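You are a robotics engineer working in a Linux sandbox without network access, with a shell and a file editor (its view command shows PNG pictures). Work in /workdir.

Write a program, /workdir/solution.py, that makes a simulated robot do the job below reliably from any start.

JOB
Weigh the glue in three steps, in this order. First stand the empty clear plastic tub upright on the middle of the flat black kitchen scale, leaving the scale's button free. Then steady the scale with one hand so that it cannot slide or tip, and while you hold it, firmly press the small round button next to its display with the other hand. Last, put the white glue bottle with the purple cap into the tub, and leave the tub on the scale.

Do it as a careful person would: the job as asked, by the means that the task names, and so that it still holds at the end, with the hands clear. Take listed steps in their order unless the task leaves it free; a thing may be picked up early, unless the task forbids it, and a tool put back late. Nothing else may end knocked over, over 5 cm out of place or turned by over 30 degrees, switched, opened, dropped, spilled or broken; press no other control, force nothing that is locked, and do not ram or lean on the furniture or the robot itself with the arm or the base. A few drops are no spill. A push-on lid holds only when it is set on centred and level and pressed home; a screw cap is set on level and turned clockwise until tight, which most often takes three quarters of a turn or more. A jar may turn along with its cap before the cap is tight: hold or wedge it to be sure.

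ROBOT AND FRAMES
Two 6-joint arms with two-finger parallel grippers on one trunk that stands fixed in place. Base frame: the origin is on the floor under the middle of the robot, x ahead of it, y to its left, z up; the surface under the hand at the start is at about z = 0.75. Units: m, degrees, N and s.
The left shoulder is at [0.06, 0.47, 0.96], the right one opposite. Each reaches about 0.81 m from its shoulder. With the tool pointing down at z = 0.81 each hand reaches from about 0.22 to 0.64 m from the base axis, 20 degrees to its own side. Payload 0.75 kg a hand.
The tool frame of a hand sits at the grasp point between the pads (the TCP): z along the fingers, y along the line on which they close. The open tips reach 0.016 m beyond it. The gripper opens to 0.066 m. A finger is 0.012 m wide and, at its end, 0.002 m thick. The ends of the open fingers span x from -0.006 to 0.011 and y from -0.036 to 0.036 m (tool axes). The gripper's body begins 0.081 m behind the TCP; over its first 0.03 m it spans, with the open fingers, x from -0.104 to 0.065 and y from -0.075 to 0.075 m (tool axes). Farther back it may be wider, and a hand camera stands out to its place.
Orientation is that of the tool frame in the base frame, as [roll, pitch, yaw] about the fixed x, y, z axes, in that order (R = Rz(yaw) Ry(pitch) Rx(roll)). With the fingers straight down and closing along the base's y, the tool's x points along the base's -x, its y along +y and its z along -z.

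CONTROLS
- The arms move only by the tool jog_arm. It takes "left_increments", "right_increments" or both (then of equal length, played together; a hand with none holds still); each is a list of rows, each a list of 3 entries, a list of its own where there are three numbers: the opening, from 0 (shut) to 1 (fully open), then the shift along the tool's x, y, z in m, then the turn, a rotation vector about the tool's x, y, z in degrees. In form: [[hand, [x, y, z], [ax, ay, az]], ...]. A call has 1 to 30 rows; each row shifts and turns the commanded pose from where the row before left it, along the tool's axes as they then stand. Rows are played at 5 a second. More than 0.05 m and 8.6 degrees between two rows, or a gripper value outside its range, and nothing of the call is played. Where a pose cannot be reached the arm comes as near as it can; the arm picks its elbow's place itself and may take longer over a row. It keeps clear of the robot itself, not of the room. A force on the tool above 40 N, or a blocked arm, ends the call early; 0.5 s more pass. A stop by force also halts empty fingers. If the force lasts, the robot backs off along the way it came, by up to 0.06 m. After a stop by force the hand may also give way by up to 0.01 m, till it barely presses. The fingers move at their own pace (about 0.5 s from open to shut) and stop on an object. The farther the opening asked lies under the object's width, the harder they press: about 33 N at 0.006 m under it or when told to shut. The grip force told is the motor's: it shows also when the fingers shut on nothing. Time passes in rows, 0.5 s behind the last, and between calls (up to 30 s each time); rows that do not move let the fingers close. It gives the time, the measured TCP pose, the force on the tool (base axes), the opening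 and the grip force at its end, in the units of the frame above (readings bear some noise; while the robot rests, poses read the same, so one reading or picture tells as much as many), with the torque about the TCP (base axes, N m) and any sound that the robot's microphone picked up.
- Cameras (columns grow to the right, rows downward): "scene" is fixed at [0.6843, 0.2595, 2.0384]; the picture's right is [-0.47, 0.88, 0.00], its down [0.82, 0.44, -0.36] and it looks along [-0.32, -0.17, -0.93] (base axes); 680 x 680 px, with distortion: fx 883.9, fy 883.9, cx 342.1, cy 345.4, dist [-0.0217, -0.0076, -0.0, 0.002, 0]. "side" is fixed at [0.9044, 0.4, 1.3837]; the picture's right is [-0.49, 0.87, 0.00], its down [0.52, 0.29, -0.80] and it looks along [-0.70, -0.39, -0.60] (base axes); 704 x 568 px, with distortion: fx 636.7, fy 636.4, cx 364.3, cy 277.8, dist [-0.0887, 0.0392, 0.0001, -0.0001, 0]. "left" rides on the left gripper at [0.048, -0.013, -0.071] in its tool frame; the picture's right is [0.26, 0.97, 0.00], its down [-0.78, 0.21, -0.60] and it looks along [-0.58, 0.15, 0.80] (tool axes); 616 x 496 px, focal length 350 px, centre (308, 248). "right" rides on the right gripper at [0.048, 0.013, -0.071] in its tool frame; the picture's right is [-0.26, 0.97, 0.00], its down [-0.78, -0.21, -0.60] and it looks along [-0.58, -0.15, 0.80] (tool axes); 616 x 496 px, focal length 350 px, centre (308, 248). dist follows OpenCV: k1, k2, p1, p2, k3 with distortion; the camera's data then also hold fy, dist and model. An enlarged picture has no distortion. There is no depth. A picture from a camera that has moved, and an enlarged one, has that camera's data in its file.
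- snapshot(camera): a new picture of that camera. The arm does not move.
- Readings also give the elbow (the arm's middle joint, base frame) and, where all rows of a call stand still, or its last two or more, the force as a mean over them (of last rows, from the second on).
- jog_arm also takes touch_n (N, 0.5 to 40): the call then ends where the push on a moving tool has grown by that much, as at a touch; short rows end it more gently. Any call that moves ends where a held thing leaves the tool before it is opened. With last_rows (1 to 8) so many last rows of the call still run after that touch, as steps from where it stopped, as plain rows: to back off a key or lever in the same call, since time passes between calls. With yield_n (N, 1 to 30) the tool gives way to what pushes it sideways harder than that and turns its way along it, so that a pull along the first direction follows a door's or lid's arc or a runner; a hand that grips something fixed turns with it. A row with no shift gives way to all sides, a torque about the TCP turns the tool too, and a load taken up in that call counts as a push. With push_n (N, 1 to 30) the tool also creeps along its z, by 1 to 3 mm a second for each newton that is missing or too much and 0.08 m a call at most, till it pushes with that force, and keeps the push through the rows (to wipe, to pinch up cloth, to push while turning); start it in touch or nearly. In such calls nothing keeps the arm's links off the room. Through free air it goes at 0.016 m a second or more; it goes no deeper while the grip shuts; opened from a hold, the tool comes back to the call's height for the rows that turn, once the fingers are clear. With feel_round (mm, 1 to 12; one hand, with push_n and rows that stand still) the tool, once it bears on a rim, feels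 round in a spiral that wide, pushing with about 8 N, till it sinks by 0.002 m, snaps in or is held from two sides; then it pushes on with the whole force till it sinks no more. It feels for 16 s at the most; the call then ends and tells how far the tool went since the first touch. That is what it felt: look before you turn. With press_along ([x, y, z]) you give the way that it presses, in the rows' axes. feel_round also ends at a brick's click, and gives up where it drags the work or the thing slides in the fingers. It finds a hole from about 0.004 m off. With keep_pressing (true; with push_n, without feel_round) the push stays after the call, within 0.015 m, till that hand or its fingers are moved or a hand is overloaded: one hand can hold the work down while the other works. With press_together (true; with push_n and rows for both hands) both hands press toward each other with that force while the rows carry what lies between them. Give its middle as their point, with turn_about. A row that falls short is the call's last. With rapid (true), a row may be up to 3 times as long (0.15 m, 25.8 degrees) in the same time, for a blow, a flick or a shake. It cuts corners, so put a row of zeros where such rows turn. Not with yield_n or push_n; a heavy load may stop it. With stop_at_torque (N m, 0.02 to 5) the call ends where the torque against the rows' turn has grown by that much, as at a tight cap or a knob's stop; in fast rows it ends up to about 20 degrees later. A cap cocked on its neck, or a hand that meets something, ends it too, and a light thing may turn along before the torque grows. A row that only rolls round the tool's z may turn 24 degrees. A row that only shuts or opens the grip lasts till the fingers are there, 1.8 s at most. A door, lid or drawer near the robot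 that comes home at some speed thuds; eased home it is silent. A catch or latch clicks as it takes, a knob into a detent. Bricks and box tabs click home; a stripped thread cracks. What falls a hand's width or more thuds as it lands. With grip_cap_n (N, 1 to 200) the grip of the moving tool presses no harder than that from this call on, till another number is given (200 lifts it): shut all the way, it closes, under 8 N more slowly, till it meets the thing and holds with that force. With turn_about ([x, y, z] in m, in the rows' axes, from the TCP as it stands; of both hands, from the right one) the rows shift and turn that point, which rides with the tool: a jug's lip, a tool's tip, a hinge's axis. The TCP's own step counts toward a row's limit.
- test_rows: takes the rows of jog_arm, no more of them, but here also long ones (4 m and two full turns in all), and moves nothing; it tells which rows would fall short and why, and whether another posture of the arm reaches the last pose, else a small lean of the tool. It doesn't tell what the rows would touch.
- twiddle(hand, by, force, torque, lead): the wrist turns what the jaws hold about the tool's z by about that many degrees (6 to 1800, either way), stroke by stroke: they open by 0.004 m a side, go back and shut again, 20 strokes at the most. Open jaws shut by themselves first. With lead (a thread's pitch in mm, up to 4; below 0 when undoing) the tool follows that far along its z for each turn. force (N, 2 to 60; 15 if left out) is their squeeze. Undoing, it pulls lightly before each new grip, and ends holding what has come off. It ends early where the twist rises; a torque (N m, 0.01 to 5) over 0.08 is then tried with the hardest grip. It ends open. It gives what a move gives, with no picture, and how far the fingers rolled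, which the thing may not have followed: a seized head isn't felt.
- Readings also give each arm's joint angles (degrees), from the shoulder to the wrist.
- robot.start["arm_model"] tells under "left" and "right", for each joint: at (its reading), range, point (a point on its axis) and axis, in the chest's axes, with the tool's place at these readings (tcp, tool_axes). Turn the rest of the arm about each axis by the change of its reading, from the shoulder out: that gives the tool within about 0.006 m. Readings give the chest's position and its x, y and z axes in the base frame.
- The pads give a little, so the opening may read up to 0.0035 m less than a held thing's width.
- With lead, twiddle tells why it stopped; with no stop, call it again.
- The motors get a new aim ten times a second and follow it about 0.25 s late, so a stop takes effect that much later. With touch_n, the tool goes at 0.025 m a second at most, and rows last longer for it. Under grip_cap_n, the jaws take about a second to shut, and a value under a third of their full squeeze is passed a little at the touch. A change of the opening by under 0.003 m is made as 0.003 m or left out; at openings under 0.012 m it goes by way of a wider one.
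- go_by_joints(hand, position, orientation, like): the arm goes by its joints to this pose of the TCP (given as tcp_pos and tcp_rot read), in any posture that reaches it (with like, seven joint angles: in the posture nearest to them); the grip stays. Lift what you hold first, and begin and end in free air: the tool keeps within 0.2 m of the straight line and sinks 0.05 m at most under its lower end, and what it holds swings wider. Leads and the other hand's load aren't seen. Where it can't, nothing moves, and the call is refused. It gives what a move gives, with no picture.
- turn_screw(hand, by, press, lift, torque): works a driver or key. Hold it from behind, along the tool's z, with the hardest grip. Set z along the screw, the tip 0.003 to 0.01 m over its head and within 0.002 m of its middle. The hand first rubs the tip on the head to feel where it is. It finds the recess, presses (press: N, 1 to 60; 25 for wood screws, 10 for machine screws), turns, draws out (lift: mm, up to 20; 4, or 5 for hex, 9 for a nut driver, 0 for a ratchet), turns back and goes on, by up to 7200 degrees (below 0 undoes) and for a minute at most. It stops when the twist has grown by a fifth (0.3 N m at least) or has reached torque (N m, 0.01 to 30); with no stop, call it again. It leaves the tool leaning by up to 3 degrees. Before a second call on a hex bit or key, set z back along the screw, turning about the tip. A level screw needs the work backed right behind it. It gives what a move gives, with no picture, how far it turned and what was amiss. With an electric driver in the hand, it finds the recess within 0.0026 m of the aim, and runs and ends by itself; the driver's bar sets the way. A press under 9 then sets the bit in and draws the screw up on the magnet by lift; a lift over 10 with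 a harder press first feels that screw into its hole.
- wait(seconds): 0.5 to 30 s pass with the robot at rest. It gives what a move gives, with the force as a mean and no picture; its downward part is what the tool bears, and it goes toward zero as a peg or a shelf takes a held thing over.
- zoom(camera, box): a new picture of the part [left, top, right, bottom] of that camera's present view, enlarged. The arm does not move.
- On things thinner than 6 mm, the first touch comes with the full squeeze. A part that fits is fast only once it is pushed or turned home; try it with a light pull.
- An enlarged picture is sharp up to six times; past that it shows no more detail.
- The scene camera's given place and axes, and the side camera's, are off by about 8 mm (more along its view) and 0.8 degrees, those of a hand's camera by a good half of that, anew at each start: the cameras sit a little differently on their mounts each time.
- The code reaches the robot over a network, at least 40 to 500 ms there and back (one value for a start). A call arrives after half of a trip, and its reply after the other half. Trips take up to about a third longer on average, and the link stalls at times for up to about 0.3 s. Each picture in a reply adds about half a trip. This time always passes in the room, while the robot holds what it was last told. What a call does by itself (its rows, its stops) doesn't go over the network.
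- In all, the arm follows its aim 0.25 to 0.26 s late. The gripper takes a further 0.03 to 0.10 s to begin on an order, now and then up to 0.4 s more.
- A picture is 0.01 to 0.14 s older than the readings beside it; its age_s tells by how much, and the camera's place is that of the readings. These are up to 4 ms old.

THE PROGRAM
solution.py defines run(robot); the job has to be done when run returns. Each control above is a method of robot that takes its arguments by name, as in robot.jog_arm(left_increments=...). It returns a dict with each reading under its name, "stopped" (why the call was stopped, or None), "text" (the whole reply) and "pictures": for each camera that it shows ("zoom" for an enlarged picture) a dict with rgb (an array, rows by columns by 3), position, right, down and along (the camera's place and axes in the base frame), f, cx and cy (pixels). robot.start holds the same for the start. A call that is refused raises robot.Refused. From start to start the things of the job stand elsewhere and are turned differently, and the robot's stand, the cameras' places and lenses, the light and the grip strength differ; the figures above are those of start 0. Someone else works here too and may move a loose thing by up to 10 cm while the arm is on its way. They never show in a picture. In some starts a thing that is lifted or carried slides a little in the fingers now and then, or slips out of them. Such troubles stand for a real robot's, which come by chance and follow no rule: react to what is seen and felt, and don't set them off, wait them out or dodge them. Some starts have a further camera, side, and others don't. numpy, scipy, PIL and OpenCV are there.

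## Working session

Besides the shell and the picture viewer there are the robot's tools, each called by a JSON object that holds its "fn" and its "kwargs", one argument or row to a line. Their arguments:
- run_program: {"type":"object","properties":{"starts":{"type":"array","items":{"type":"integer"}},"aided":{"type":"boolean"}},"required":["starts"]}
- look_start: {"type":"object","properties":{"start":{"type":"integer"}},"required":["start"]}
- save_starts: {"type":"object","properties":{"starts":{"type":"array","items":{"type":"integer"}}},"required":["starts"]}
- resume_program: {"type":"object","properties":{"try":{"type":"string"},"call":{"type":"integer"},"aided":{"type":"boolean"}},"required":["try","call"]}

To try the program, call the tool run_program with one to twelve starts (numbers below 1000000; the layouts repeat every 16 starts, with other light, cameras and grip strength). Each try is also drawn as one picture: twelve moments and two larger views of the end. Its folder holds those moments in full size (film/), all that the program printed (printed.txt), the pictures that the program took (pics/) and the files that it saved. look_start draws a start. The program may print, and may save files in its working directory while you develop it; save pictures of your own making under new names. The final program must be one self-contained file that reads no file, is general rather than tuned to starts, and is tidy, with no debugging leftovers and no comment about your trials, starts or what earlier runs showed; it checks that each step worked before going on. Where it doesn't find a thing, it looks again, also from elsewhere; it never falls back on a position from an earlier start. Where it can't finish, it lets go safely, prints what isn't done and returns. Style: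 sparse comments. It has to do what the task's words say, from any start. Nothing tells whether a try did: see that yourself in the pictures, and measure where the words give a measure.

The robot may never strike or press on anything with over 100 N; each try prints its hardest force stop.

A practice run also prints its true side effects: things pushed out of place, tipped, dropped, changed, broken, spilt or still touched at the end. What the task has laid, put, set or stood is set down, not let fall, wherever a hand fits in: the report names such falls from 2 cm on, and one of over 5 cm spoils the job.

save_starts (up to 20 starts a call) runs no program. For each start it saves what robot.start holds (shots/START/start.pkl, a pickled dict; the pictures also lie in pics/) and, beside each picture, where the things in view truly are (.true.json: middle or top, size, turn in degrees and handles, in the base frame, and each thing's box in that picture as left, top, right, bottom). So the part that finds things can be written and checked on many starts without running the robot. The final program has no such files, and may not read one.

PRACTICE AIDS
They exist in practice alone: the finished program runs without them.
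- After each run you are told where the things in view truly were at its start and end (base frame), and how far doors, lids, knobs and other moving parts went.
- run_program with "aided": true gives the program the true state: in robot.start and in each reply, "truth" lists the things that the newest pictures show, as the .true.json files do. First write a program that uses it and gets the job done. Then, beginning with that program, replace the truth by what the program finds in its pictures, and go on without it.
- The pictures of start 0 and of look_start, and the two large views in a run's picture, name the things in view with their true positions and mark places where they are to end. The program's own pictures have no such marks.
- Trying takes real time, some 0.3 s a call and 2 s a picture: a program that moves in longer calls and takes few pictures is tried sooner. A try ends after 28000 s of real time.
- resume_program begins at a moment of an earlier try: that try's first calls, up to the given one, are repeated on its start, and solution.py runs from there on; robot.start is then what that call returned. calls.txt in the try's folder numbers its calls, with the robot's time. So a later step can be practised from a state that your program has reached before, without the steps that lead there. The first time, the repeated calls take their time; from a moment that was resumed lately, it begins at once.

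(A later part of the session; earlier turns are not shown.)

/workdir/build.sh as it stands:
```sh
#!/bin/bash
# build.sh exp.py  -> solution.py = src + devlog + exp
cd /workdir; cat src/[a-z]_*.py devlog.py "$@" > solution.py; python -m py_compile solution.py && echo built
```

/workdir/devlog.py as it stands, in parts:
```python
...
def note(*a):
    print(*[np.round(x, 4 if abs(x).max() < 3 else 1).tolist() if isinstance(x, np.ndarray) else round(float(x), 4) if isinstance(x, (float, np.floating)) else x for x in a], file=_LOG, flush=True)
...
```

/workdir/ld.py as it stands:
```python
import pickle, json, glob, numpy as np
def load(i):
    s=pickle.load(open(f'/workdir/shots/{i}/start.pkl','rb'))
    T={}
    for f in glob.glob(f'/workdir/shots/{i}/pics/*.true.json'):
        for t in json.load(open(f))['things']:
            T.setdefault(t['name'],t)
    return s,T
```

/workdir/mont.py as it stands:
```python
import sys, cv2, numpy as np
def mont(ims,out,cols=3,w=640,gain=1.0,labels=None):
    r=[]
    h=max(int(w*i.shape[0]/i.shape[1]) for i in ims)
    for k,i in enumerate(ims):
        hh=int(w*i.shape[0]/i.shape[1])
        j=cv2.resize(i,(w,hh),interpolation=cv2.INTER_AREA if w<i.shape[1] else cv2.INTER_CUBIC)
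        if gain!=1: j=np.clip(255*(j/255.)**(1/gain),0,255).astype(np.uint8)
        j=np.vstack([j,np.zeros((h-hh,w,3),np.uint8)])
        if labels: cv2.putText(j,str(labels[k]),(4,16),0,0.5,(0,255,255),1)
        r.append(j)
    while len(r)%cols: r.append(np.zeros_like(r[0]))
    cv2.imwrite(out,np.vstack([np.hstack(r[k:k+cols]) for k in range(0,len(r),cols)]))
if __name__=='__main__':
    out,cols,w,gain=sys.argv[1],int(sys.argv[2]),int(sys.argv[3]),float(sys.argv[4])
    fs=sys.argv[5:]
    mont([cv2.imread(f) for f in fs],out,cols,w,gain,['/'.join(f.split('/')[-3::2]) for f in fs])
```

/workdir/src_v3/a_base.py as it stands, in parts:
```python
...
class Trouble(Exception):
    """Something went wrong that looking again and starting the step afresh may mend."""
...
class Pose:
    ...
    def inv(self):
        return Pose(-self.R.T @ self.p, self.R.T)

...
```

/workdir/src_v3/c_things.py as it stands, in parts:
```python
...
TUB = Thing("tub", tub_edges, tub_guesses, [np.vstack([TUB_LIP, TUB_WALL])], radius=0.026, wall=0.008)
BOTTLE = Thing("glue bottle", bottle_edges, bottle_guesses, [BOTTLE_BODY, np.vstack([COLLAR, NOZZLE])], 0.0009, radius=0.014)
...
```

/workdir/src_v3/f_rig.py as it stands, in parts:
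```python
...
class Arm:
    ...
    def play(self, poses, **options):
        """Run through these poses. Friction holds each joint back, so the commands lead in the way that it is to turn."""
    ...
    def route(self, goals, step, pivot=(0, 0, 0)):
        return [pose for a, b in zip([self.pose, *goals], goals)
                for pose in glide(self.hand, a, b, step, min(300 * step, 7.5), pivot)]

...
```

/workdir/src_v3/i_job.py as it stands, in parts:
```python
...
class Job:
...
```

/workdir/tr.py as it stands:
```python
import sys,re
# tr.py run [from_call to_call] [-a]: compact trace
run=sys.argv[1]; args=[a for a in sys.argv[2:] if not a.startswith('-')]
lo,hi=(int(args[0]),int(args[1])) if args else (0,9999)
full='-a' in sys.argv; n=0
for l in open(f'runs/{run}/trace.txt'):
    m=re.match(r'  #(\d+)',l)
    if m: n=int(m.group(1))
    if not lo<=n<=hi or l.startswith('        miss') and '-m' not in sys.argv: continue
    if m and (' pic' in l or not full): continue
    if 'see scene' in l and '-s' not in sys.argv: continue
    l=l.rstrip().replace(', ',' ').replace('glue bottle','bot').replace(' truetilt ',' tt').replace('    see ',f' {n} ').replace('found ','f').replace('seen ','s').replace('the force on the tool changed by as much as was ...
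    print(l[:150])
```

View /workdir/runs/017_start26/film.png

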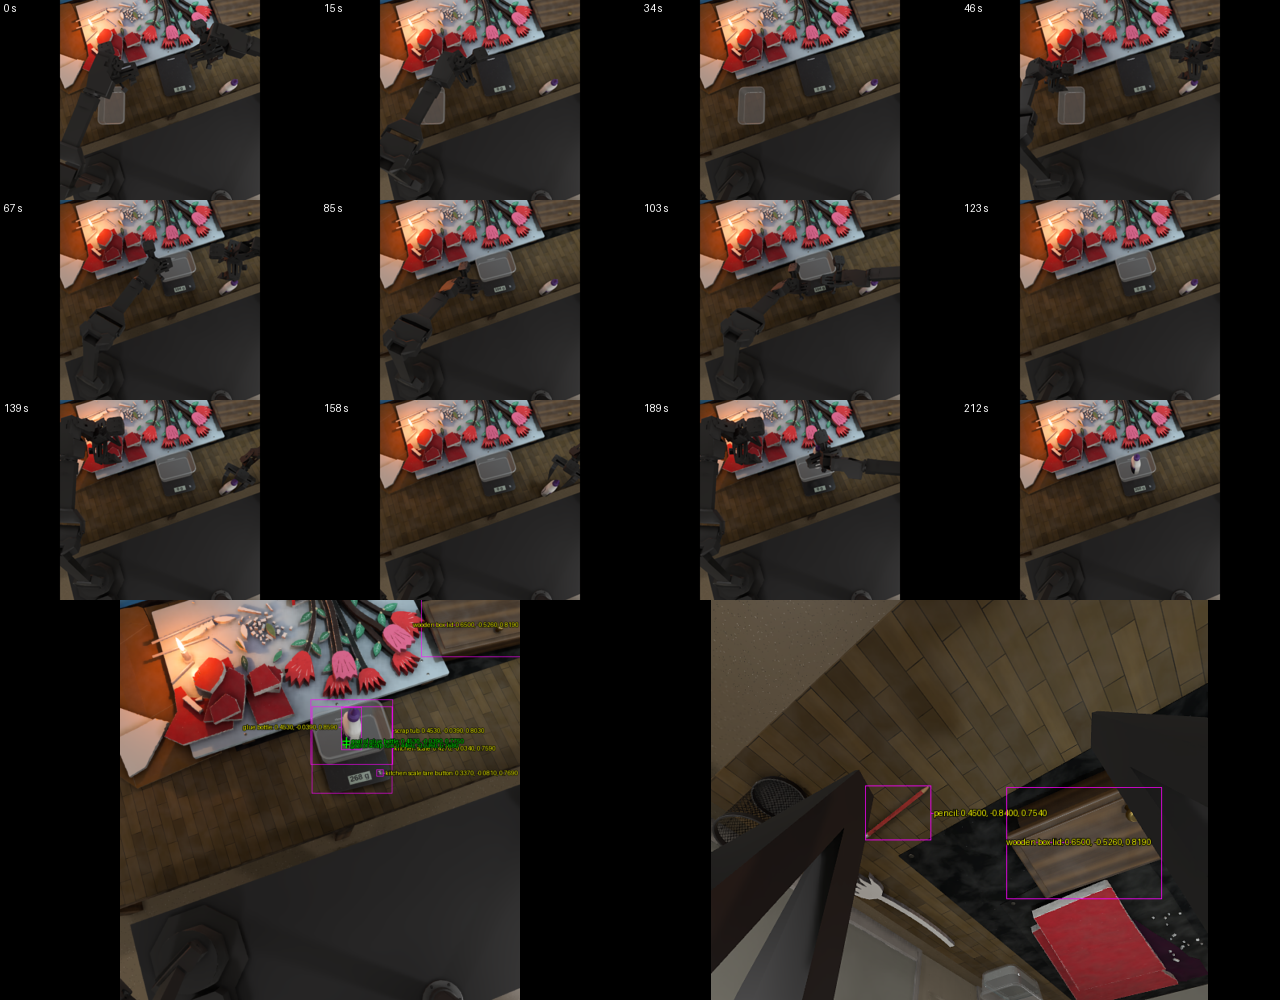

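```bash
cd /workdir && cat exp_slide.py | head -40; cat runs/017_start26/printed.txt; ls runs/017_start26 | head -20; cat lib.py; cat t9.py
```

```text
def run(robot):
    job = Job(Spy(robot)); job.check_cameras(); job.survey(); job.get_bearings(); job.survey()
    for k in range(7):
        load = TUB_LOAD if k in (2, 5) else BOTTLE_LOAD
        keep = job.places[TUB]
        if load is BOTTLE_LOAD: job.places[TUB] = job.places[SCALE] @ Pose(PAN)
        try:
            arm, grip, seat = job.plan(load); job.places[TUB] = keep
            job.pick(arm, load, grip); o = job.places[load.thing]
            job.carry(arm, load.thing, o.moved(0.11 * UP), within=0.03)
            for d in (0.05, -0.02, 0.05, 0):
                job.carry(arm, load.thing, o.moved([0, d * SIDE[arm.hand], 0.11]), within=0.03)
            job.carry(arm, load.thing, o.moved(0.06 * UP), within=0.03)
            job.set_down(arm, 1.0)
        except Trouble as t:
            print(k, t)
        job.withdraw()
        try: job.survey()
        except Trouble as t: print(t)
Looking again, as the right arm was stopped in row 5 (right hand): the held thing left the tool; the commanded pose is now the measured one.
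Done.
calls.txt
film
film.png
fit_006_scene_tle.jpg
fit_007_scene_tub.jpg
fit_008_scene_ale.jpg
fit_009_scene_ale.jpg
fit_010_side_ale.jpg
fit_013_left_ale.jpg
fit_014_right_ale.jpg
fit_017_left_ale.jpg
fit_018_right_ale.jpg
fit_021_scene_ale.jpg
fit_022_side_ale.jpg
fit_024_scene_tle.jpg
fit_025_scene_tub.jpg
fit_026_scene_ale.jpg
fit_030_left_tub.jpg
fit_032_left_tub.jpg
fit_034_left_tub.jpg
import glob, pickle, time
def note(*a): print(*[np.round(x,4) if isinstance(x,(np.ndarray,float)) else x for x in a])
for _f in sorted(glob.glob('/workdir/src/[a-z]_*.py')): exec(compile(open(_f).read(),_f,'exec'))
from ld import load
from mont import mont
NAMES={'scale':'kitchen scale','tub':'scrap tub','bottle':'glue bottle'}
def truepose(T,k):
    if isinstance(T,list): T={t['name']:t for t in T}
    t=T.get(NAMES[k])
    if t is None: return None
    return standing(*t['centre'][:2],t['foot_top_z'][0],t['yaw'])
def bgr(v,g=0.7): return np.clip(255*(v.rgb/255.)**g,0,255).astype(np.uint8)[...,::-1].copy()
def draw(im,v,pose,edges,c=(0,255,0),nrm=False):
    uv,n=trace(v,pose,edges)
    for q,m,s in zip(uv,n,v.sees(uv)):
        if abs(q).max()>5000: continue
        cv2.circle(im,tuple(int(round(a*16)) for a in q),12,c if s else (255,0,0),-1,cv2.LINE_AA,4)
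        if nrm: cv2.line(im,tuple(int(a) for a in q),tuple(int(a) for a in q+5*m),(0,0,255))
def picfile(path):
    import json
    p=json.load(open(path+'.json')); p['rgb']=cv2.imread(path+'.png')[...,::-1].copy(); return p
np.set_printoptions(suppress=True,linewidth=200)
exec(open('lib.py').read())
class FakeRobot:
    def __init__(s,start): s.start=start
def fakejob(i):
    s,T=load(i); job=Job(FakeRobot(s)); r=job.rig.readings=dict(s)
    for h,a in job.arms.items():
        r[h+'_tcp_pos']=a.rest.p; r[h+'_tcp_rot']=Rotation.from_matrix(a.rest.R).as_euler('xyz',degrees=True)
    for th,k in ((SCALE,'scale'),(TUB,'tub'),(BOTTLE,'bottle')): job.places[th]=truepose(T,k)
    return job
if __name__=='__main__':
  for i in range(16):
    job=fakejob(i); P=job.places; P[TUB]=P[SCALE]@Pose(PAN); t=time.time()
    print(i,P[BOTTLE].p[:2],round(P[BOTTLE].yaw),end=' ')
    arm,grip,seat=job.plan(BOTTLE_LOAD)
    a,b=P[BOTTLE]@grip,P[TUB]@seat@grip
    print('      strain %.2f %.2f %.2f gaps %.3f %.3f  %.1fs'%(posture(arm.hand,a)[2],posture(arm.hand,b)[2],posture(arm.hand,b.moved(UP*.1))[2],gap(a.at(hand_skin(.07)),FURNITURE+job.bench.obstacles(arm,BOTTLE)),gap(b.at(hand_skin(.07)),FURNITURE+job.bench.obstacles(arm,BOTTLE)),time.time()-t))
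```

```bash
cd /workdir && cat > exp_drop.py <<'EOF'


# ---- development only: let each load go once, somewhere on its way, to practise the recovery
_plain_carry = Job.carry
_DROPS = {}
def _carry(self, arm, thing, goal, within):
    if not _DROPS:
        rng = np.random.default_rng(int(abs(sum(self.rig.robot.start['pictures']['scene']['position'])) * 1e5))
        for th in (TUB, BOTTLE): _DROPS[th] = [int(rng.integers(1, 3)), rng.uniform(0.3, 1.0)]
    plan = _DROPS[thing]; plan[0] -= 1
    if plan[0] != -1:
        return _plain_carry(self, arm, thing, goal, within)
    poses = arm.route([goal @ arm.held.inv()], 0.025, arm.held.p)
    k = max(int(len(poses) * plan[1]), 1)
    real = self.rig.call
    def call(control, **kw):
        rows = kw[arm.hand + '_increments']
        for row in rows[-2:]: row[0] = 0.95 if thing is BOTTLE else 0.5
        return real(control, **kw)
    self.rig.call = call
    try:
        arm.play(poses[:k])
    except Trouble: pass
    self.rig.call = real
    arm.play([arm.pose] * 3)
    note('DROPPED', thing.name, (arm.pose @ arm.held).p)
    raise Trouble("the held thing left the tool (practice)")
Job.carry = _carry
EOF
./build.sh exp_drop.py
```

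```text
built
```

{"fn": "run_program", "kwargs": {
  "starts": [16,17,18,19,20,22],
  "aided": true
}}

```text
start 16: the program ran to its end; ended at 233 s after 168 calls; force stops 0; side effects: glue bottle was dropped, not set down; glue bottle was let fall 17 cm into its place; picture: runs/018_start16/film.png
truly, at the start (base frame, m): scrap tub middle [0.39, 0.328, 0.785], turned -180.0 degrees; kitchen scale pan top [0.389, -0.009, 0.768], turned -46.0 degrees; kitchen scale middle [0.376, -0.022, 0.759], turned -46.0 degrees; kitchen scale tare button middle [0.352, -0.121, 0.769], slid to -0.0 (shut 0.0, open 0.002); glue bottle middle [0.367, -0.275, 0.837], turned 103.0 degrees
truly, at the end (base frame, m): scrap tub middle [0.389, -0.011, 0.803], turned -47.0 degrees; kitchen scale pan top [0.389, -0.01, 0.768], turned -46.0 degrees; kitchen scale middle [0.376, -0.022, 0.759], turned -46.0 degrees; kitchen scale tare button middle [0.352, -0.121, 0.769], slid to -0.0 (shut 0.0, open 0.002); glue bottle middle [0.26, -0.167, 0.771], turned 77.0 degrees; pot of red poster paint middle [0.3, 0.71, 0.771], turned 90.0 degrees; pot of green poster paint middle [0.3, 0.8, 0.771], turned 90.0 degrees; unpainted foam flower head middle [0.469, 0.711, 0.759], turned 104.0 degrees; flat paint brush middle [0.375, 0.79, 0.755], turned 92.0 degrees; unpainted foam flower head middle [0.469, 0.81, 0.759], turned 74.0 degrees; tumbler middle [0.31, 0.91, 0.796], turned 90.0 degrees; pencil middle [0.45, -0.84, 0.754], turned 96.0 degrees; wooden box lid middle [0.65, -0.526, 0.819], turned to -0.0 degrees (shut 0.0, open 100.0); foam stem middle [0.546, 0.791, 0.755], turned 90.0 degrees
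truly, parts that move: kitchen scale tare button slides from 0 (shut) to 2 (open) mm: -0 at the start, -0 to 2 on the way, -0 at the end; wooden box lid turns from 0 (shut) to 100 (open) degrees: -0 at the start, -0 to -0 on the way, -0 at the end
Looking again, as the tub is not where it was.
Looking again, as the held thing left the tool (practice).
Looking again, as the held thing left the tool (practice).
Looking again, as the glue bottle is out of reach.
Looking again, as the glue bottle is out of reach.
Looking again, as the glue bottle is out of reach.
Looking again, as the glue bottle is out of reach.
Looking again, as the glue bottle is out of reach.
Looking again, as the glue bottle is out of reach.
Not done: the glue bottle has not been stood in the tub.

start 17: the program ran to its end; ended at 270 s after 164 calls; force stops 0; side effects: none; picture: runs/018_start17/film.png
truly, at the start (base frame, m): scrap tub middle [0.397, 0.257, 0.785], turned -43.0 degrees; kitchen scale pan top [0.45, -0.021, 0.768], turned -64.0 degrees; kitchen scale middle [0.434, -0.029, 0.759], turned -64.0 degrees; kitchen scale tare button middle [0.381, -0.116, 0.769], slid to -0.0 (shut 0.0, open 0.002); glue bottle middle [0.404, -0.382, 0.837], turned -91.0 degrees; foam offcut middle [0.679, 0.201, 0.819], turned 96.0 degrees; foam offcut middle [0.678, 0.083, 0.789], turned 3.0 degrees; foam offcut middle [0.704, 0.179, 0.81], turned 144.0 degrees; foam offcut middle [0.722, 0.079, 0.823], turned 94.0 degrees; foam offcut middle [0.692, 0.267, 0.786], turned 65.0 degrees
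truly, at the end (base frame, m): scrap tub middle [0.451, -0.023, 0.803], turned -64.0 degrees; kitchen scale pan top [0.45, -0.021, 0.768], turned -64.0 degrees; kitchen scale middle [0.434, -0.029, 0.759], turned -64.0 degrees; kitchen scale tare button middle [0.382, -0.117, 0.769], slid to -0.0 (shut 0.0, open 0.002); glue bottle middle [0.45, -0.017, 0.859], turned -153.0 degrees; pot of red poster paint middle [0.35, 0.66, 0.771], turned 90.0 degrees
truly, parts that move: kitchen scale tare button slides from 0 (shut) to 2 (open) mm: -0 at the start, -0 to 2 on the way, -0 at the end; wooden box lid turns from 0 (shut) to 100 (open) degrees: -0 at the start, -0 to -0 on the way, -0 at the end
Looking again, as the held thing left the tool (practice).
Looking again, as the held thing left the tool (practice).
Done.

start 18: the program ran to its end; ended at 351 s after 219 calls; force stops 0; side effects: none; picture: runs/018_start18/film.png
truly, at the start (base frame, m): scrap tub middle [0.347, 0.333, 0.785], turned 33.0 degrees; kitchen scale pan top [0.371, 0.01, 0.768], turned -72.0 degrees; kitchen scale middle [0.354, 0.004, 0.759], turned -72.0 degrees; kitchen scale tare button middle [0.29, -0.075, 0.769], slid to -0.0 (shut 0.0, open 0.002); glue bottle middle [0.498, -0.24, 0.837], turned -115.0 degrees; foam offcut middle [0.629, 0.251, 0.819], turned 96.0 degrees; foam offcut middle [0.654, 0.229, 0.81], turned 144.0 degrees; foam offcut middle [0.642, 0.317, 0.786], turned 65.0 degrees; foam offcut middle [0.628, 0.133, 0.789], turned 3.0 degrees; foam offcut middle [0.672, 0.129, 0.823], turned 94.0 degrees; foam bar middle [0.681, 0.328, 0.795], turned 29.0 degrees; foam scrap middle [0.689, 0.307, 0.793], turned 102.0 degrees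; foam flower middle [0.759, -0.145, 0.791], turned 90.0 degrees; foam flower middle [0.756, -0.067, 0.791], turned 90.0 degrees; foam offcut middle [0.681, 0.122, 0.806], turned 67.0 degrees; foam offcut middle [0.728, 0.257, 0.828], turned 121.0 degrees
truly, at the end (base frame, m): scrap tub middle [0.373, 0.01, 0.803], turned -72.0 degrees; kitchen scale pan top [0.371, 0.01, 0.768], turned -72.0 degrees; kitchen scale middle [0.354, 0.004, 0.759], turned -72.0 degrees; kitchen scale tare button middle [0.29, -0.075, 0.769], slid to -0.0 (shut 0.0, open 0.002); glue bottle middle [0.376, 0.015, 0.859], turned -161.0 degrees; pencil middle [0.45, -0.84, 0.754], turned 96.0 degrees; wooden box lid middle [0.65, -0.526, 0.819], turned to -0.0 degrees (shut 0.0, open 100.0)
truly, parts that move: kitchen scale tare button slides from 0 (shut) to 2 (open) mm: -0 at the start, -0 to 2 on the way, -0 at the end; wooden box lid turns from 0 (shut) to 100 (open) degrees: -0 at the start, -0 to -0 on the way, -0 at the end
Looking again, as the tub is not where it was.
Looking again, as the held thing left the tool (practice).
Looking again, as the glue bottle slid in the fingers.
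Looking again, as the held thing left the tool (practice).
Looking again, as the glue bottle slid in the fingers.
Done.

start 19: the program ran to its end; ended at 229 s after 160 calls; force stops 0; side effects: none; picture: runs/018_start19/film.png
truly, at the start (base frame, m): scrap tub middle [0.432, 0.276, 0.785], turned 50.0 degrees; kitchen scale pan top [0.416, -0.01, 0.768], turned -114.0 degrees; kitchen scale middle [0.4, -0.003, 0.759], turned -114.0 degrees; kitchen scale tare button middle [0.299, -0.019, 0.769], slid to -0.0 (shut 0.0, open 0.002); glue bottle middle [0.443, -0.348, 0.837], turned -144.0 degrees; foam offcut middle [0.679, 0.251, 0.819], turned 96.0 degrees
truly, at the end (base frame, m): scrap tub middle [0.421, -0.012, 0.803], turned 67.0 degrees; kitchen scale pan top [0.417, -0.01, 0.768], turned -114.0 degrees; kitchen scale middle [0.4, -0.003, 0.759], turned -114.0 degrees; kitchen scale tare button middle [0.299, -0.019, 0.769], slid to -0.0 (shut 0.0, open 0.002); glue bottle middle [0.422, -0.012, 0.859], turned 147.0 degrees; pencil middle [0.5, -0.84, 0.754], turned 96.0 degrees
truly, parts that move: kitchen scale tare button slides from 0 (shut) to 2 (open) mm: -0 at the start, -0 to 2 on the way, -0 at the end; wooden box lid turns from 0 (shut) to 100 (open) degrees: -0 at the start, -0 to -0 on the way, -0 at the end
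Looking again, as the held thing left the tool (practice).
Looking again, as the held thing left the tool (practice).
Done.

start 20: the program ran to its end; ended at 281 s after 175 calls; force stops 0; side effects: none; picture: runs/018_start20/film.png
truly, at the start (base frame, m): scrap tub middle [0.415, 0.27, 0.785], turned -68.0 degrees; kitchen scale pan top [0.495, 0.052, 0.768], turned -89.0 degrees; kitchen scale middle [0.477, 0.052, 0.759], turned -89.0 degrees; kitchen scale tare button middle [0.392, -0.004, 0.769], slid to -0.0 (shut 0.0, open 0.002); glue bottle middle [0.531, -0.203, 0.837], turned -136.0 degrees; foam offcut middle [0.679, 0.201, 0.819], turned 96.0 degrees; foam offcut middle [0.704, 0.178, 0.81], turned 144.0 degrees; foam offcut middle [0.692, 0.267, 0.786], turned 65.0 degrees; foam offcut middle [0.678, 0.083, 0.789], turned 2.0 degrees; foam offcut middle [0.722, 0.078, 0.823], turned 94.0 degrees; foam bar middle [0.731, 0.278, 0.795], turned 29.0 degrees
truly, at the end (base frame, m): scrap tub middle [0.497, 0.05, 0.803], turned -89.0 degrees; kitchen scale pan top [0.495, 0.052, 0.768], turned -89.0 degrees; kitchen scale middle [0.477, 0.052, 0.759], turned -89.0 degrees; kitchen scale tare button middle [0.392, -0.004, 0.769], slid to -0.0 (shut 0.0, open 0.002); glue bottle middle [0.502, 0.059, 0.859], turned 180.0 degrees; pot of red poster paint middle [0.35, 0.66, 0.771], turned 90.0 degrees; pot of green poster paint middle [0.35, 0.75, 0.771], turned 90.0 degrees; flat paint brush middle [0.425, 0.74, 0.755], turned 92.0 degrees; unpainted foam flower head middle [0.52, 0.661, 0.759], turned 104.0 degrees; tumbler middle [0.36, 0.86, 0.796], turned 90.0 degrees; unpainted foam flower head middle [0.519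, 0.76, 0.759], turned 74.0 degrees
truly, parts that move: kitchen scale tare button slides from 0 (shut) to 2 (open) mm: -0 at the start, -0 to 2 on the way, -0 at the end; wooden box lid turns from 0 (shut) to 100 (open) degrees: -0 at the start, -0 to -0 on the way, -0 at the end
Looking again, as the held thing left the tool (practice).
Looking again, as the held thing left the tool (practice).
Done.

start 22: the program ran to its end; ended at 316 s after 212 calls; force stops 0; side effects: none; picture: runs/018_start22/film.png
truly, at the start (base frame, m): scrap tub middle [0.378, 0.343, 0.785], turned 110.0 degrees; kitchen scale pan top [0.412, 0.017, 0.768], turned -89.0 degrees; kitchen scale middle [0.394, 0.016, 0.759], turned -89.0 degrees; kitchen scale tare button middle [0.309, -0.041, 0.769], slid to -0.0 (shut 0.0, open 0.002); glue bottle middle [0.468, -0.146, 0.837], turned 28.0 degrees; foam offcut middle [0.629, 0.301, 0.819], turned 96.0 degrees; foam offcut middle [0.654, 0.279, 0.81], turned 144.0 degrees; foam offcut middle [0.642, 0.367, 0.786], turned 65.0 degrees; foam offcut middle [0.628, 0.183, 0.789], turned 3.0 degrees; foam offcut middle [0.672, 0.179, 0.823], turned 94.0 degrees; foam flower middle [0.756, -0.017, 0.791], turned 90.0 degrees; foam flower middle [0.759, -0.095, 0.791], turned 90.0 degrees; foam bar middle [0.681, 0.378, 0.795], turned 29.0 degrees; foam tulip middle [0.771, -0.045, 0.807], turned 90.0 degrees; foam scrap middle [0.689, 0.357, 0.793], turned 102.0 degrees; foam offcut middle [0.681, 0.172, 0.806], turned 67.0 degrees
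truly, at the end (base frame, m): scrap tub middle [0.415, 0.018, 0.803], turned 91.0 degrees; kitchen scale pan top [0.412, 0.016, 0.768], turned -89.0 degrees; kitchen scale middle [0.394, 0.016, 0.759], turned -89.0 degrees; kitchen scale tare button middle [0.31, -0.041, 0.769], slid to -0.0 (shut 0.0, open 0.002); glue bottle middle [0.367, -0.115, 0.771], turned 81.0 degrees; pencil middle [0.45, -0.79, 0.754], turned 96.0 degrees; pen pot middle [0.32, -0.91, 0.799], turned 90.0 degrees
truly, parts that move: kitchen scale tare button slides from 0 (shut) to 2 (open) mm: -0 at the start, -0 to 2 on the way, -0 at the end; wooden box lid turns from 0 (shut) to 100 (open) degrees: -0 at the start, -0 to -0 on the way, -0 at the end
Looking again, as the held thing left the tool (practice).
Looking again, as the held thing left the tool (practice).
Looking again, as the glue bottle is out of reach.
Looking again, as the glue bottle is out of reach.
Looking again, as the glue bottle is out of reach.
Looking again, as the glue bottle is out of reach.
Looking again, as the glue bottle is out of reach.
Not done: the glue bottle has not been stood in the tub.
```

```bash
cd /workdir; for s in 16 17 18 19 20 22; do echo == $s; grep -E "DROPPED|TROUBLE|^plan" runs/018_start$s/trace.txt | cut -c1-140 | uniq; done; echo; python tr.py 018_start22 118 220 -s | cut -c1-140 | head -70
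```

```text
== 16
plan 0.8785 left [0.09, -0.0, 0.056] [-89.4, -0.0, -7.0] [43.8, 0.0, -7.0]
TROUBLE the tub is not where it was
plan 1.2186 left [0.09, -0.0, 0.056] [-89.1, -10.0, -7.0] [43.1, -9.9, -7.0]
DROPPED tub [0.3695, 0.1851, 0.8329]
TROUBLE the held thing left the tool (practice)
plan 1.1415 left [0.09, -0.0, 0.056] [-62.8, -0.0, -7.0] [43.8, 0.0, -7.0]
plan 4.0289 right [0.0, 0.0, 0.078] [94.9, 40.0, 0.0] [35.5, 40.0, 0.0]
DROPPED glue bottle [0.3686, -0.1524, 0.8702]
TROUBLE the held thing left the tool (practice)
TROUBLE the glue bottle is out of reach
== 17
plan 1.611 left [0.09, -0.0, 0.056] [47.3, -0.0, -7.0] [26.5, -0.0, -7.0]
DROPPED tub [0.3774, 0.1576, 0.8253]
TROUBLE the held thing left the tool (practice)
plan 1.7072 left [0.09, -0.0, 0.056] [-135.2, -9.9, 7.0] [-152.9, -9.9, 7.0]
plan 2.3973 right [0.0, 0.0, 0.078] [94.8, 40.0, -0.0] [25.9, 40.0, 0.0]
DROPPED glue bottle [0.3741, -0.2153, 0.8758]
TROUBLE the held thing left the tool (practice)
plan 1.6967 right [0.0, 0.0, 0.078] [69.0, 40.0, 0.0] [25.9, 40.0, 0.0]
== 18
plan 0.3438 left [-0.0, -0.06, 0.056] [32.3, 10.0, 7.0] [-72.5, 10.0, 7.0]
TROUBLE the tub is not where it was
plan 1.0152 left [-0.0, -0.06, 0.056] [32.2, 10.0, 7.0] [-72.5, 10.0, 7.0]
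DROPPED tub [0.3681, 0.0223, 0.8288]
TROUBLE the held thing left the tool (practice)
plan 1.0204 left [0.09, -0.0, 0.056] [37.2, 0.0, -7.0] [18.1, -0.0, -7.0]
plan 0.2926 right [0.0, 0.0, 0.078] [65.0, 40.0, -0.0] [17.8, 40.0, 0.0]
TROUBLE the glue bottle slid in the fingers
plan 0.9874 right [0.0, 0.0, 0.078] [65.0, 40.0, 0.0] [17.8, 40.0, 0.0]
DROPPED glue bottle [0.4915, -0.2358, 0.797]
TROUBLE the held thing left the tool (practice)
plan 0.8189 right [0.0, 0.0, 0.078] [63.1, 40.8, 0.3] [17.8, 40.0, 0.0]
TROUBLE the glue bottle slid in the fingers
plan 2.3682 right [0.0, 0.0, 0.078] [63.5, 40.0, 0.0] [17.8, 40.0, 0.0]
== 19
plan 0.7284 left [0.0, 0.06, 0.056] [48.7, -10.0, -7.0] [65.2, -10.0, -7.0]
DROPPED tub [0.3792, 0.1414, 0.8265]
TROUBLE the held thing left the tool (practice)
plan 0.9571 left [0.0, 0.06, 0.056] [52.8, -26.2, -8.7] [64.6, -19.9, -7.1]
plan 4.927 right [0.0, 0.0, 0.078] [42.6, 40.0, 0.0] [-15.5, 40.0, -0.0]
DROPPED glue bottle [0.4143, -0.2765, 0.8746]
TROUBLE the held thing left the tool (practice)
plan 9.2017 right [0.0, 0.0, 0.078] [50.0, 40.0, -0.0] [-14.5, 40.0, -0.0]
== 20
plan 1.3259 left [0.0, 0.06, 0.056] [-68.8, 9.9, 7.0] [-90.1, 9.9, 7.0]
DROPPED tub [0.3772, 0.1762, 0.8275]
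TROUBLE the held thing left the tool (practice)
plan 1.787 left [0.0, 0.06, 0.056] [-70.2, 10.0, 7.0] [-90.1, 10.0, 7.0]
plan 11.5007 right [0.0, 0.0, 0.078] [60.5, 47.0, -0.0] [16.6, 47.0, 0.0]
DROPPED glue bottle [0.453, 0.0131, 0.8748]
TROUBLE the held thing left the tool (practice)
plan 13.2354 right [0.0, 0.0, 0.078] [60.1, 47.0, -0.0] [16.6, 47.0, 0.0]
== 22
plan 0.9418 left [0.09, -0.0, 0.056] [20.4, 0.0, -7.0] [1.3, 0.0, -7.0]
DROPPED tub [0.3689, 0.1984, 0.8258]
TROUBLE the held thing left the tool (practice)
plan 1.3835 left [0.09, -0.0, 0.056] [15.1, -9.9, -7.0] [0.7, -9.9, -7.0]
plan 16.6507 right [0.0, 0.0, 0.078] [54.8, 47.0, -0.0] [10.6, 47.0, -0.0]
DROPPED glue bottle [0.4271, -0.1148, 0.8777]
TROUBLE the held thing left the tool (practice)
plan 1.1093 left [0.09, -0.0, 0.056] [-6.3, -0.5, -14.5] [1.4, 0.0, -7.0]
TROUBLE the glue bottle is out of reach

 119 right bot [.466 -.151 .836] yaw 31 lean 1.3 f0.63 s0.51 err [-2 -5 -1] yaw 3 tt0
      | heard: thud
DROPPED bot [.4271 -.1148 .8777]
TROUBLE the held thing left the tool (practice)
 128 scene bot [.369 -.117 .771] yaw -98 lean 90.9 f0.91 s1.00 err [2 -2 0] yaw 1 tt90
 129 scene tub [.362 .141 .809] yaw 84 lean 7.5 f0.75 s1.00 err [-1 4 11] yaw -0 tt9
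 130 scene scale [.397 .014 .758] yaw -89 lean .0 f0.90 s0.78 err [3 -2 -1] yaw 0 tt0
tub on scale [-.1178 -.0313 .0107] 172.3203
plan 1.1093 left [.09 -.0 .056] [-6.3 -.5 -14.5] [1.4 .0 -7.0]
 134 left tub [.363 .139 .798] yaw 84 lean 7.9 f0.99 s0.22 err [1 2 0] yaw -0 tt9
 136 left tub [.363 .139 .797] yaw 84 lean 7.9 f0.99 s0.22 err [1 2 -1] yaw -0 tt9
 138 left tub [.354 .14 .802] yaw 84 lean 7.9 f0.91 s0.17 err [-8 3 4] yaw -0 tt9
 145 right scale [.398 .015 .757] yaw -89 lean .2 f0.96 s0.72 err [4 -1 -2] yaw 0 tt0
 145 right tub [.425 .011 .845] yaw 92 lean 6.1 f0.91 s0.77 err [3 -2 -1] yaw 1 tt6
over seat [.007 -.0025 .0472] 6.1407
 148 right scale [.398 .015 .757] yaw -89 lean .3 f0.94 s0.70 err [4 -1 -2] yaw 0 tt0
 148 right tub [.418 .016 .823] yaw 91 lean .8 f0.81 s0.81 err [3 -2 -1] yaw 0 tt0
over seat [.0004 -.0001 .0229] .8458
set down height .0034
 158 scene bot [.369 -.117 .771] yaw -98 lean 90.9 f0.90 s1.00 err [2 -2 0] yaw 1 tt90
 159 scene tub [.415 .021 .812] yaw 91 lean .0 f0.67 s0.80 err [0 3 9] yaw 0 tt0
 160 scene scale [.397 .015 .759] yaw -88 lean .0 f0.79 s0.85 err [3 -1 0] yaw 1 tt0
tub on scale [-.0009 .0202 .018] 179.626
press plan 6.1535
 164 left scale [.398 .019 .759] yaw -88 lean .1 f0.93 s0.64 err [4 3 0] yaw 1 tt0
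 166 left scale [.398 .018 .759] yaw -88 lean .0 f0.90 s0.63 err [4 2 0] yaw 1 tt0
bear left [.0009 .0003 .0004]
 174 right scale [.397 .013 .759] yaw -88 lean .4 f0.93 s0.55 err [3 -3 0] yaw 1 tt0
 177 right scale [.397 .013 .76] yaw -88 lean .3 f0.92 s0.51 err [3 -3 1] yaw 1 tt0
      | heard: click
bear right [.001 .0002 -.0022]
holder [-2.9 2.8 18.5]
 190 scene bot [.369 -.117 .771] yaw -98 lean 90.8 f0.90 s1.00 err [2 -2 0] yaw 1 tt90
 191 scene tub [.416 .021 .812] yaw 91 lean .0 f0.67 s0.80 err [1 3 9] yaw 0 tt0
 192 scene scale [.397 .015 .759] yaw -88 lean .0 f0.79 s0.85 err [3 -1 0] yaw 1 tt0
tub on scale [-.001 .0201 .018] 179.697
bottle in tub [-.147 -.0349 .0046] 90.8327
TROUBLE the bot is out of reach
 194 scene bot [.369 -.117 .771] yaw -98 lean 90.9 f0.90 s1.00 err [2 -2 0] yaw 1 tt90
 195 scene tub [.416 .021 .812] yaw 91 lean .0 f0.67 s0.80 err [1 3 9] yaw 0 tt0
 196 scene scale [.397 .015 .759] yaw -88 lean .0 f0.79 s0.85 err [3 -1 0] yaw 1 tt0
tub on scale [-.001 .0201 .018] 179.6762
bottle in tub [-.1469 -.035 .0047] 90.9247
TROUBLE the bot is out of reach
 198 scene bot [.369 -.117 .771] yaw -98 lean 90.9 f0.90 s1.00 err [2 -2 0] yaw 1 tt90
 199 scene tub [.416 .021 .812] yaw 91 lean .0 f0.66 s0.80 err [1 3 9] yaw 0 tt0
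 200 scene scale [.397 .015 .759] yaw -88 lean .0 f0.78 s0.85 err [3 -1 0] yaw 1 tt0
tub on scale [-.001 .0201 .018] 179.6806
bottle in tub [-.147 -.035 .0047] 90.8875
TROUBLE the bot is out of reach
 202 scene bot [.369 -.117 .771] yaw -98 lean 90.9 f0.90 s1.00 err [2 -2 0] yaw 1 tt90
 203 scene tub [.416 .021 .812] yaw 91 lean .0 f0.67 s0.80 err [1 3 9] yaw 0 tt0
 204 scene scale [.397 .015 .759] yaw -88 lean .0 f0.79 s0.85 err [3 -1 0] yaw 1 tt0
tub on scale [-.001 .0201 .018] 179.6838
bottle in tub [-.1469 -.035 .0047] 90.9058
TROUBLE the bot is out of reach
 206 scene bot [.369 -.117 .771] yaw -98 lean 90.9 f0.90 s1.00 err [2 -2 0] yaw 1 tt90
 207 scene tub [.416 .021 .812] yaw 91 lean .0 f0.67 s0.80 err [1 3 9] yaw 0 tt0
 208 scene scale [.397 .015 .759] yaw -88 lean .0 f0.78 s0.85 err [3 -1 0] yaw 1 tt0
tub on scale [-.001 .0201 .018] 179.6723
bottle in tub [-.147 -.0349 .0046] 90.8506
TROUBLE the bot is out of reach
 210 scene bot [.369 -.117 .77] yaw -98 lean 91.0 f0.90 s1.00 err [2 -2 -1] yaw 1 tt90
 211 scene tub [.416 .021 .812] yaw 91 lean .0 f0.67 s0.80 err [1 3 9] yaw 0 tt0
 212 scene scale [.397 .015 .759] yaw -88 lean .0 f0.79 s0.85 err [3 -1 0] yaw 1 tt0
tub on scale [-.001 .0201 .018] 179.6901
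bottle in tub [-.1469 -.035 .0048] 90.9839
```

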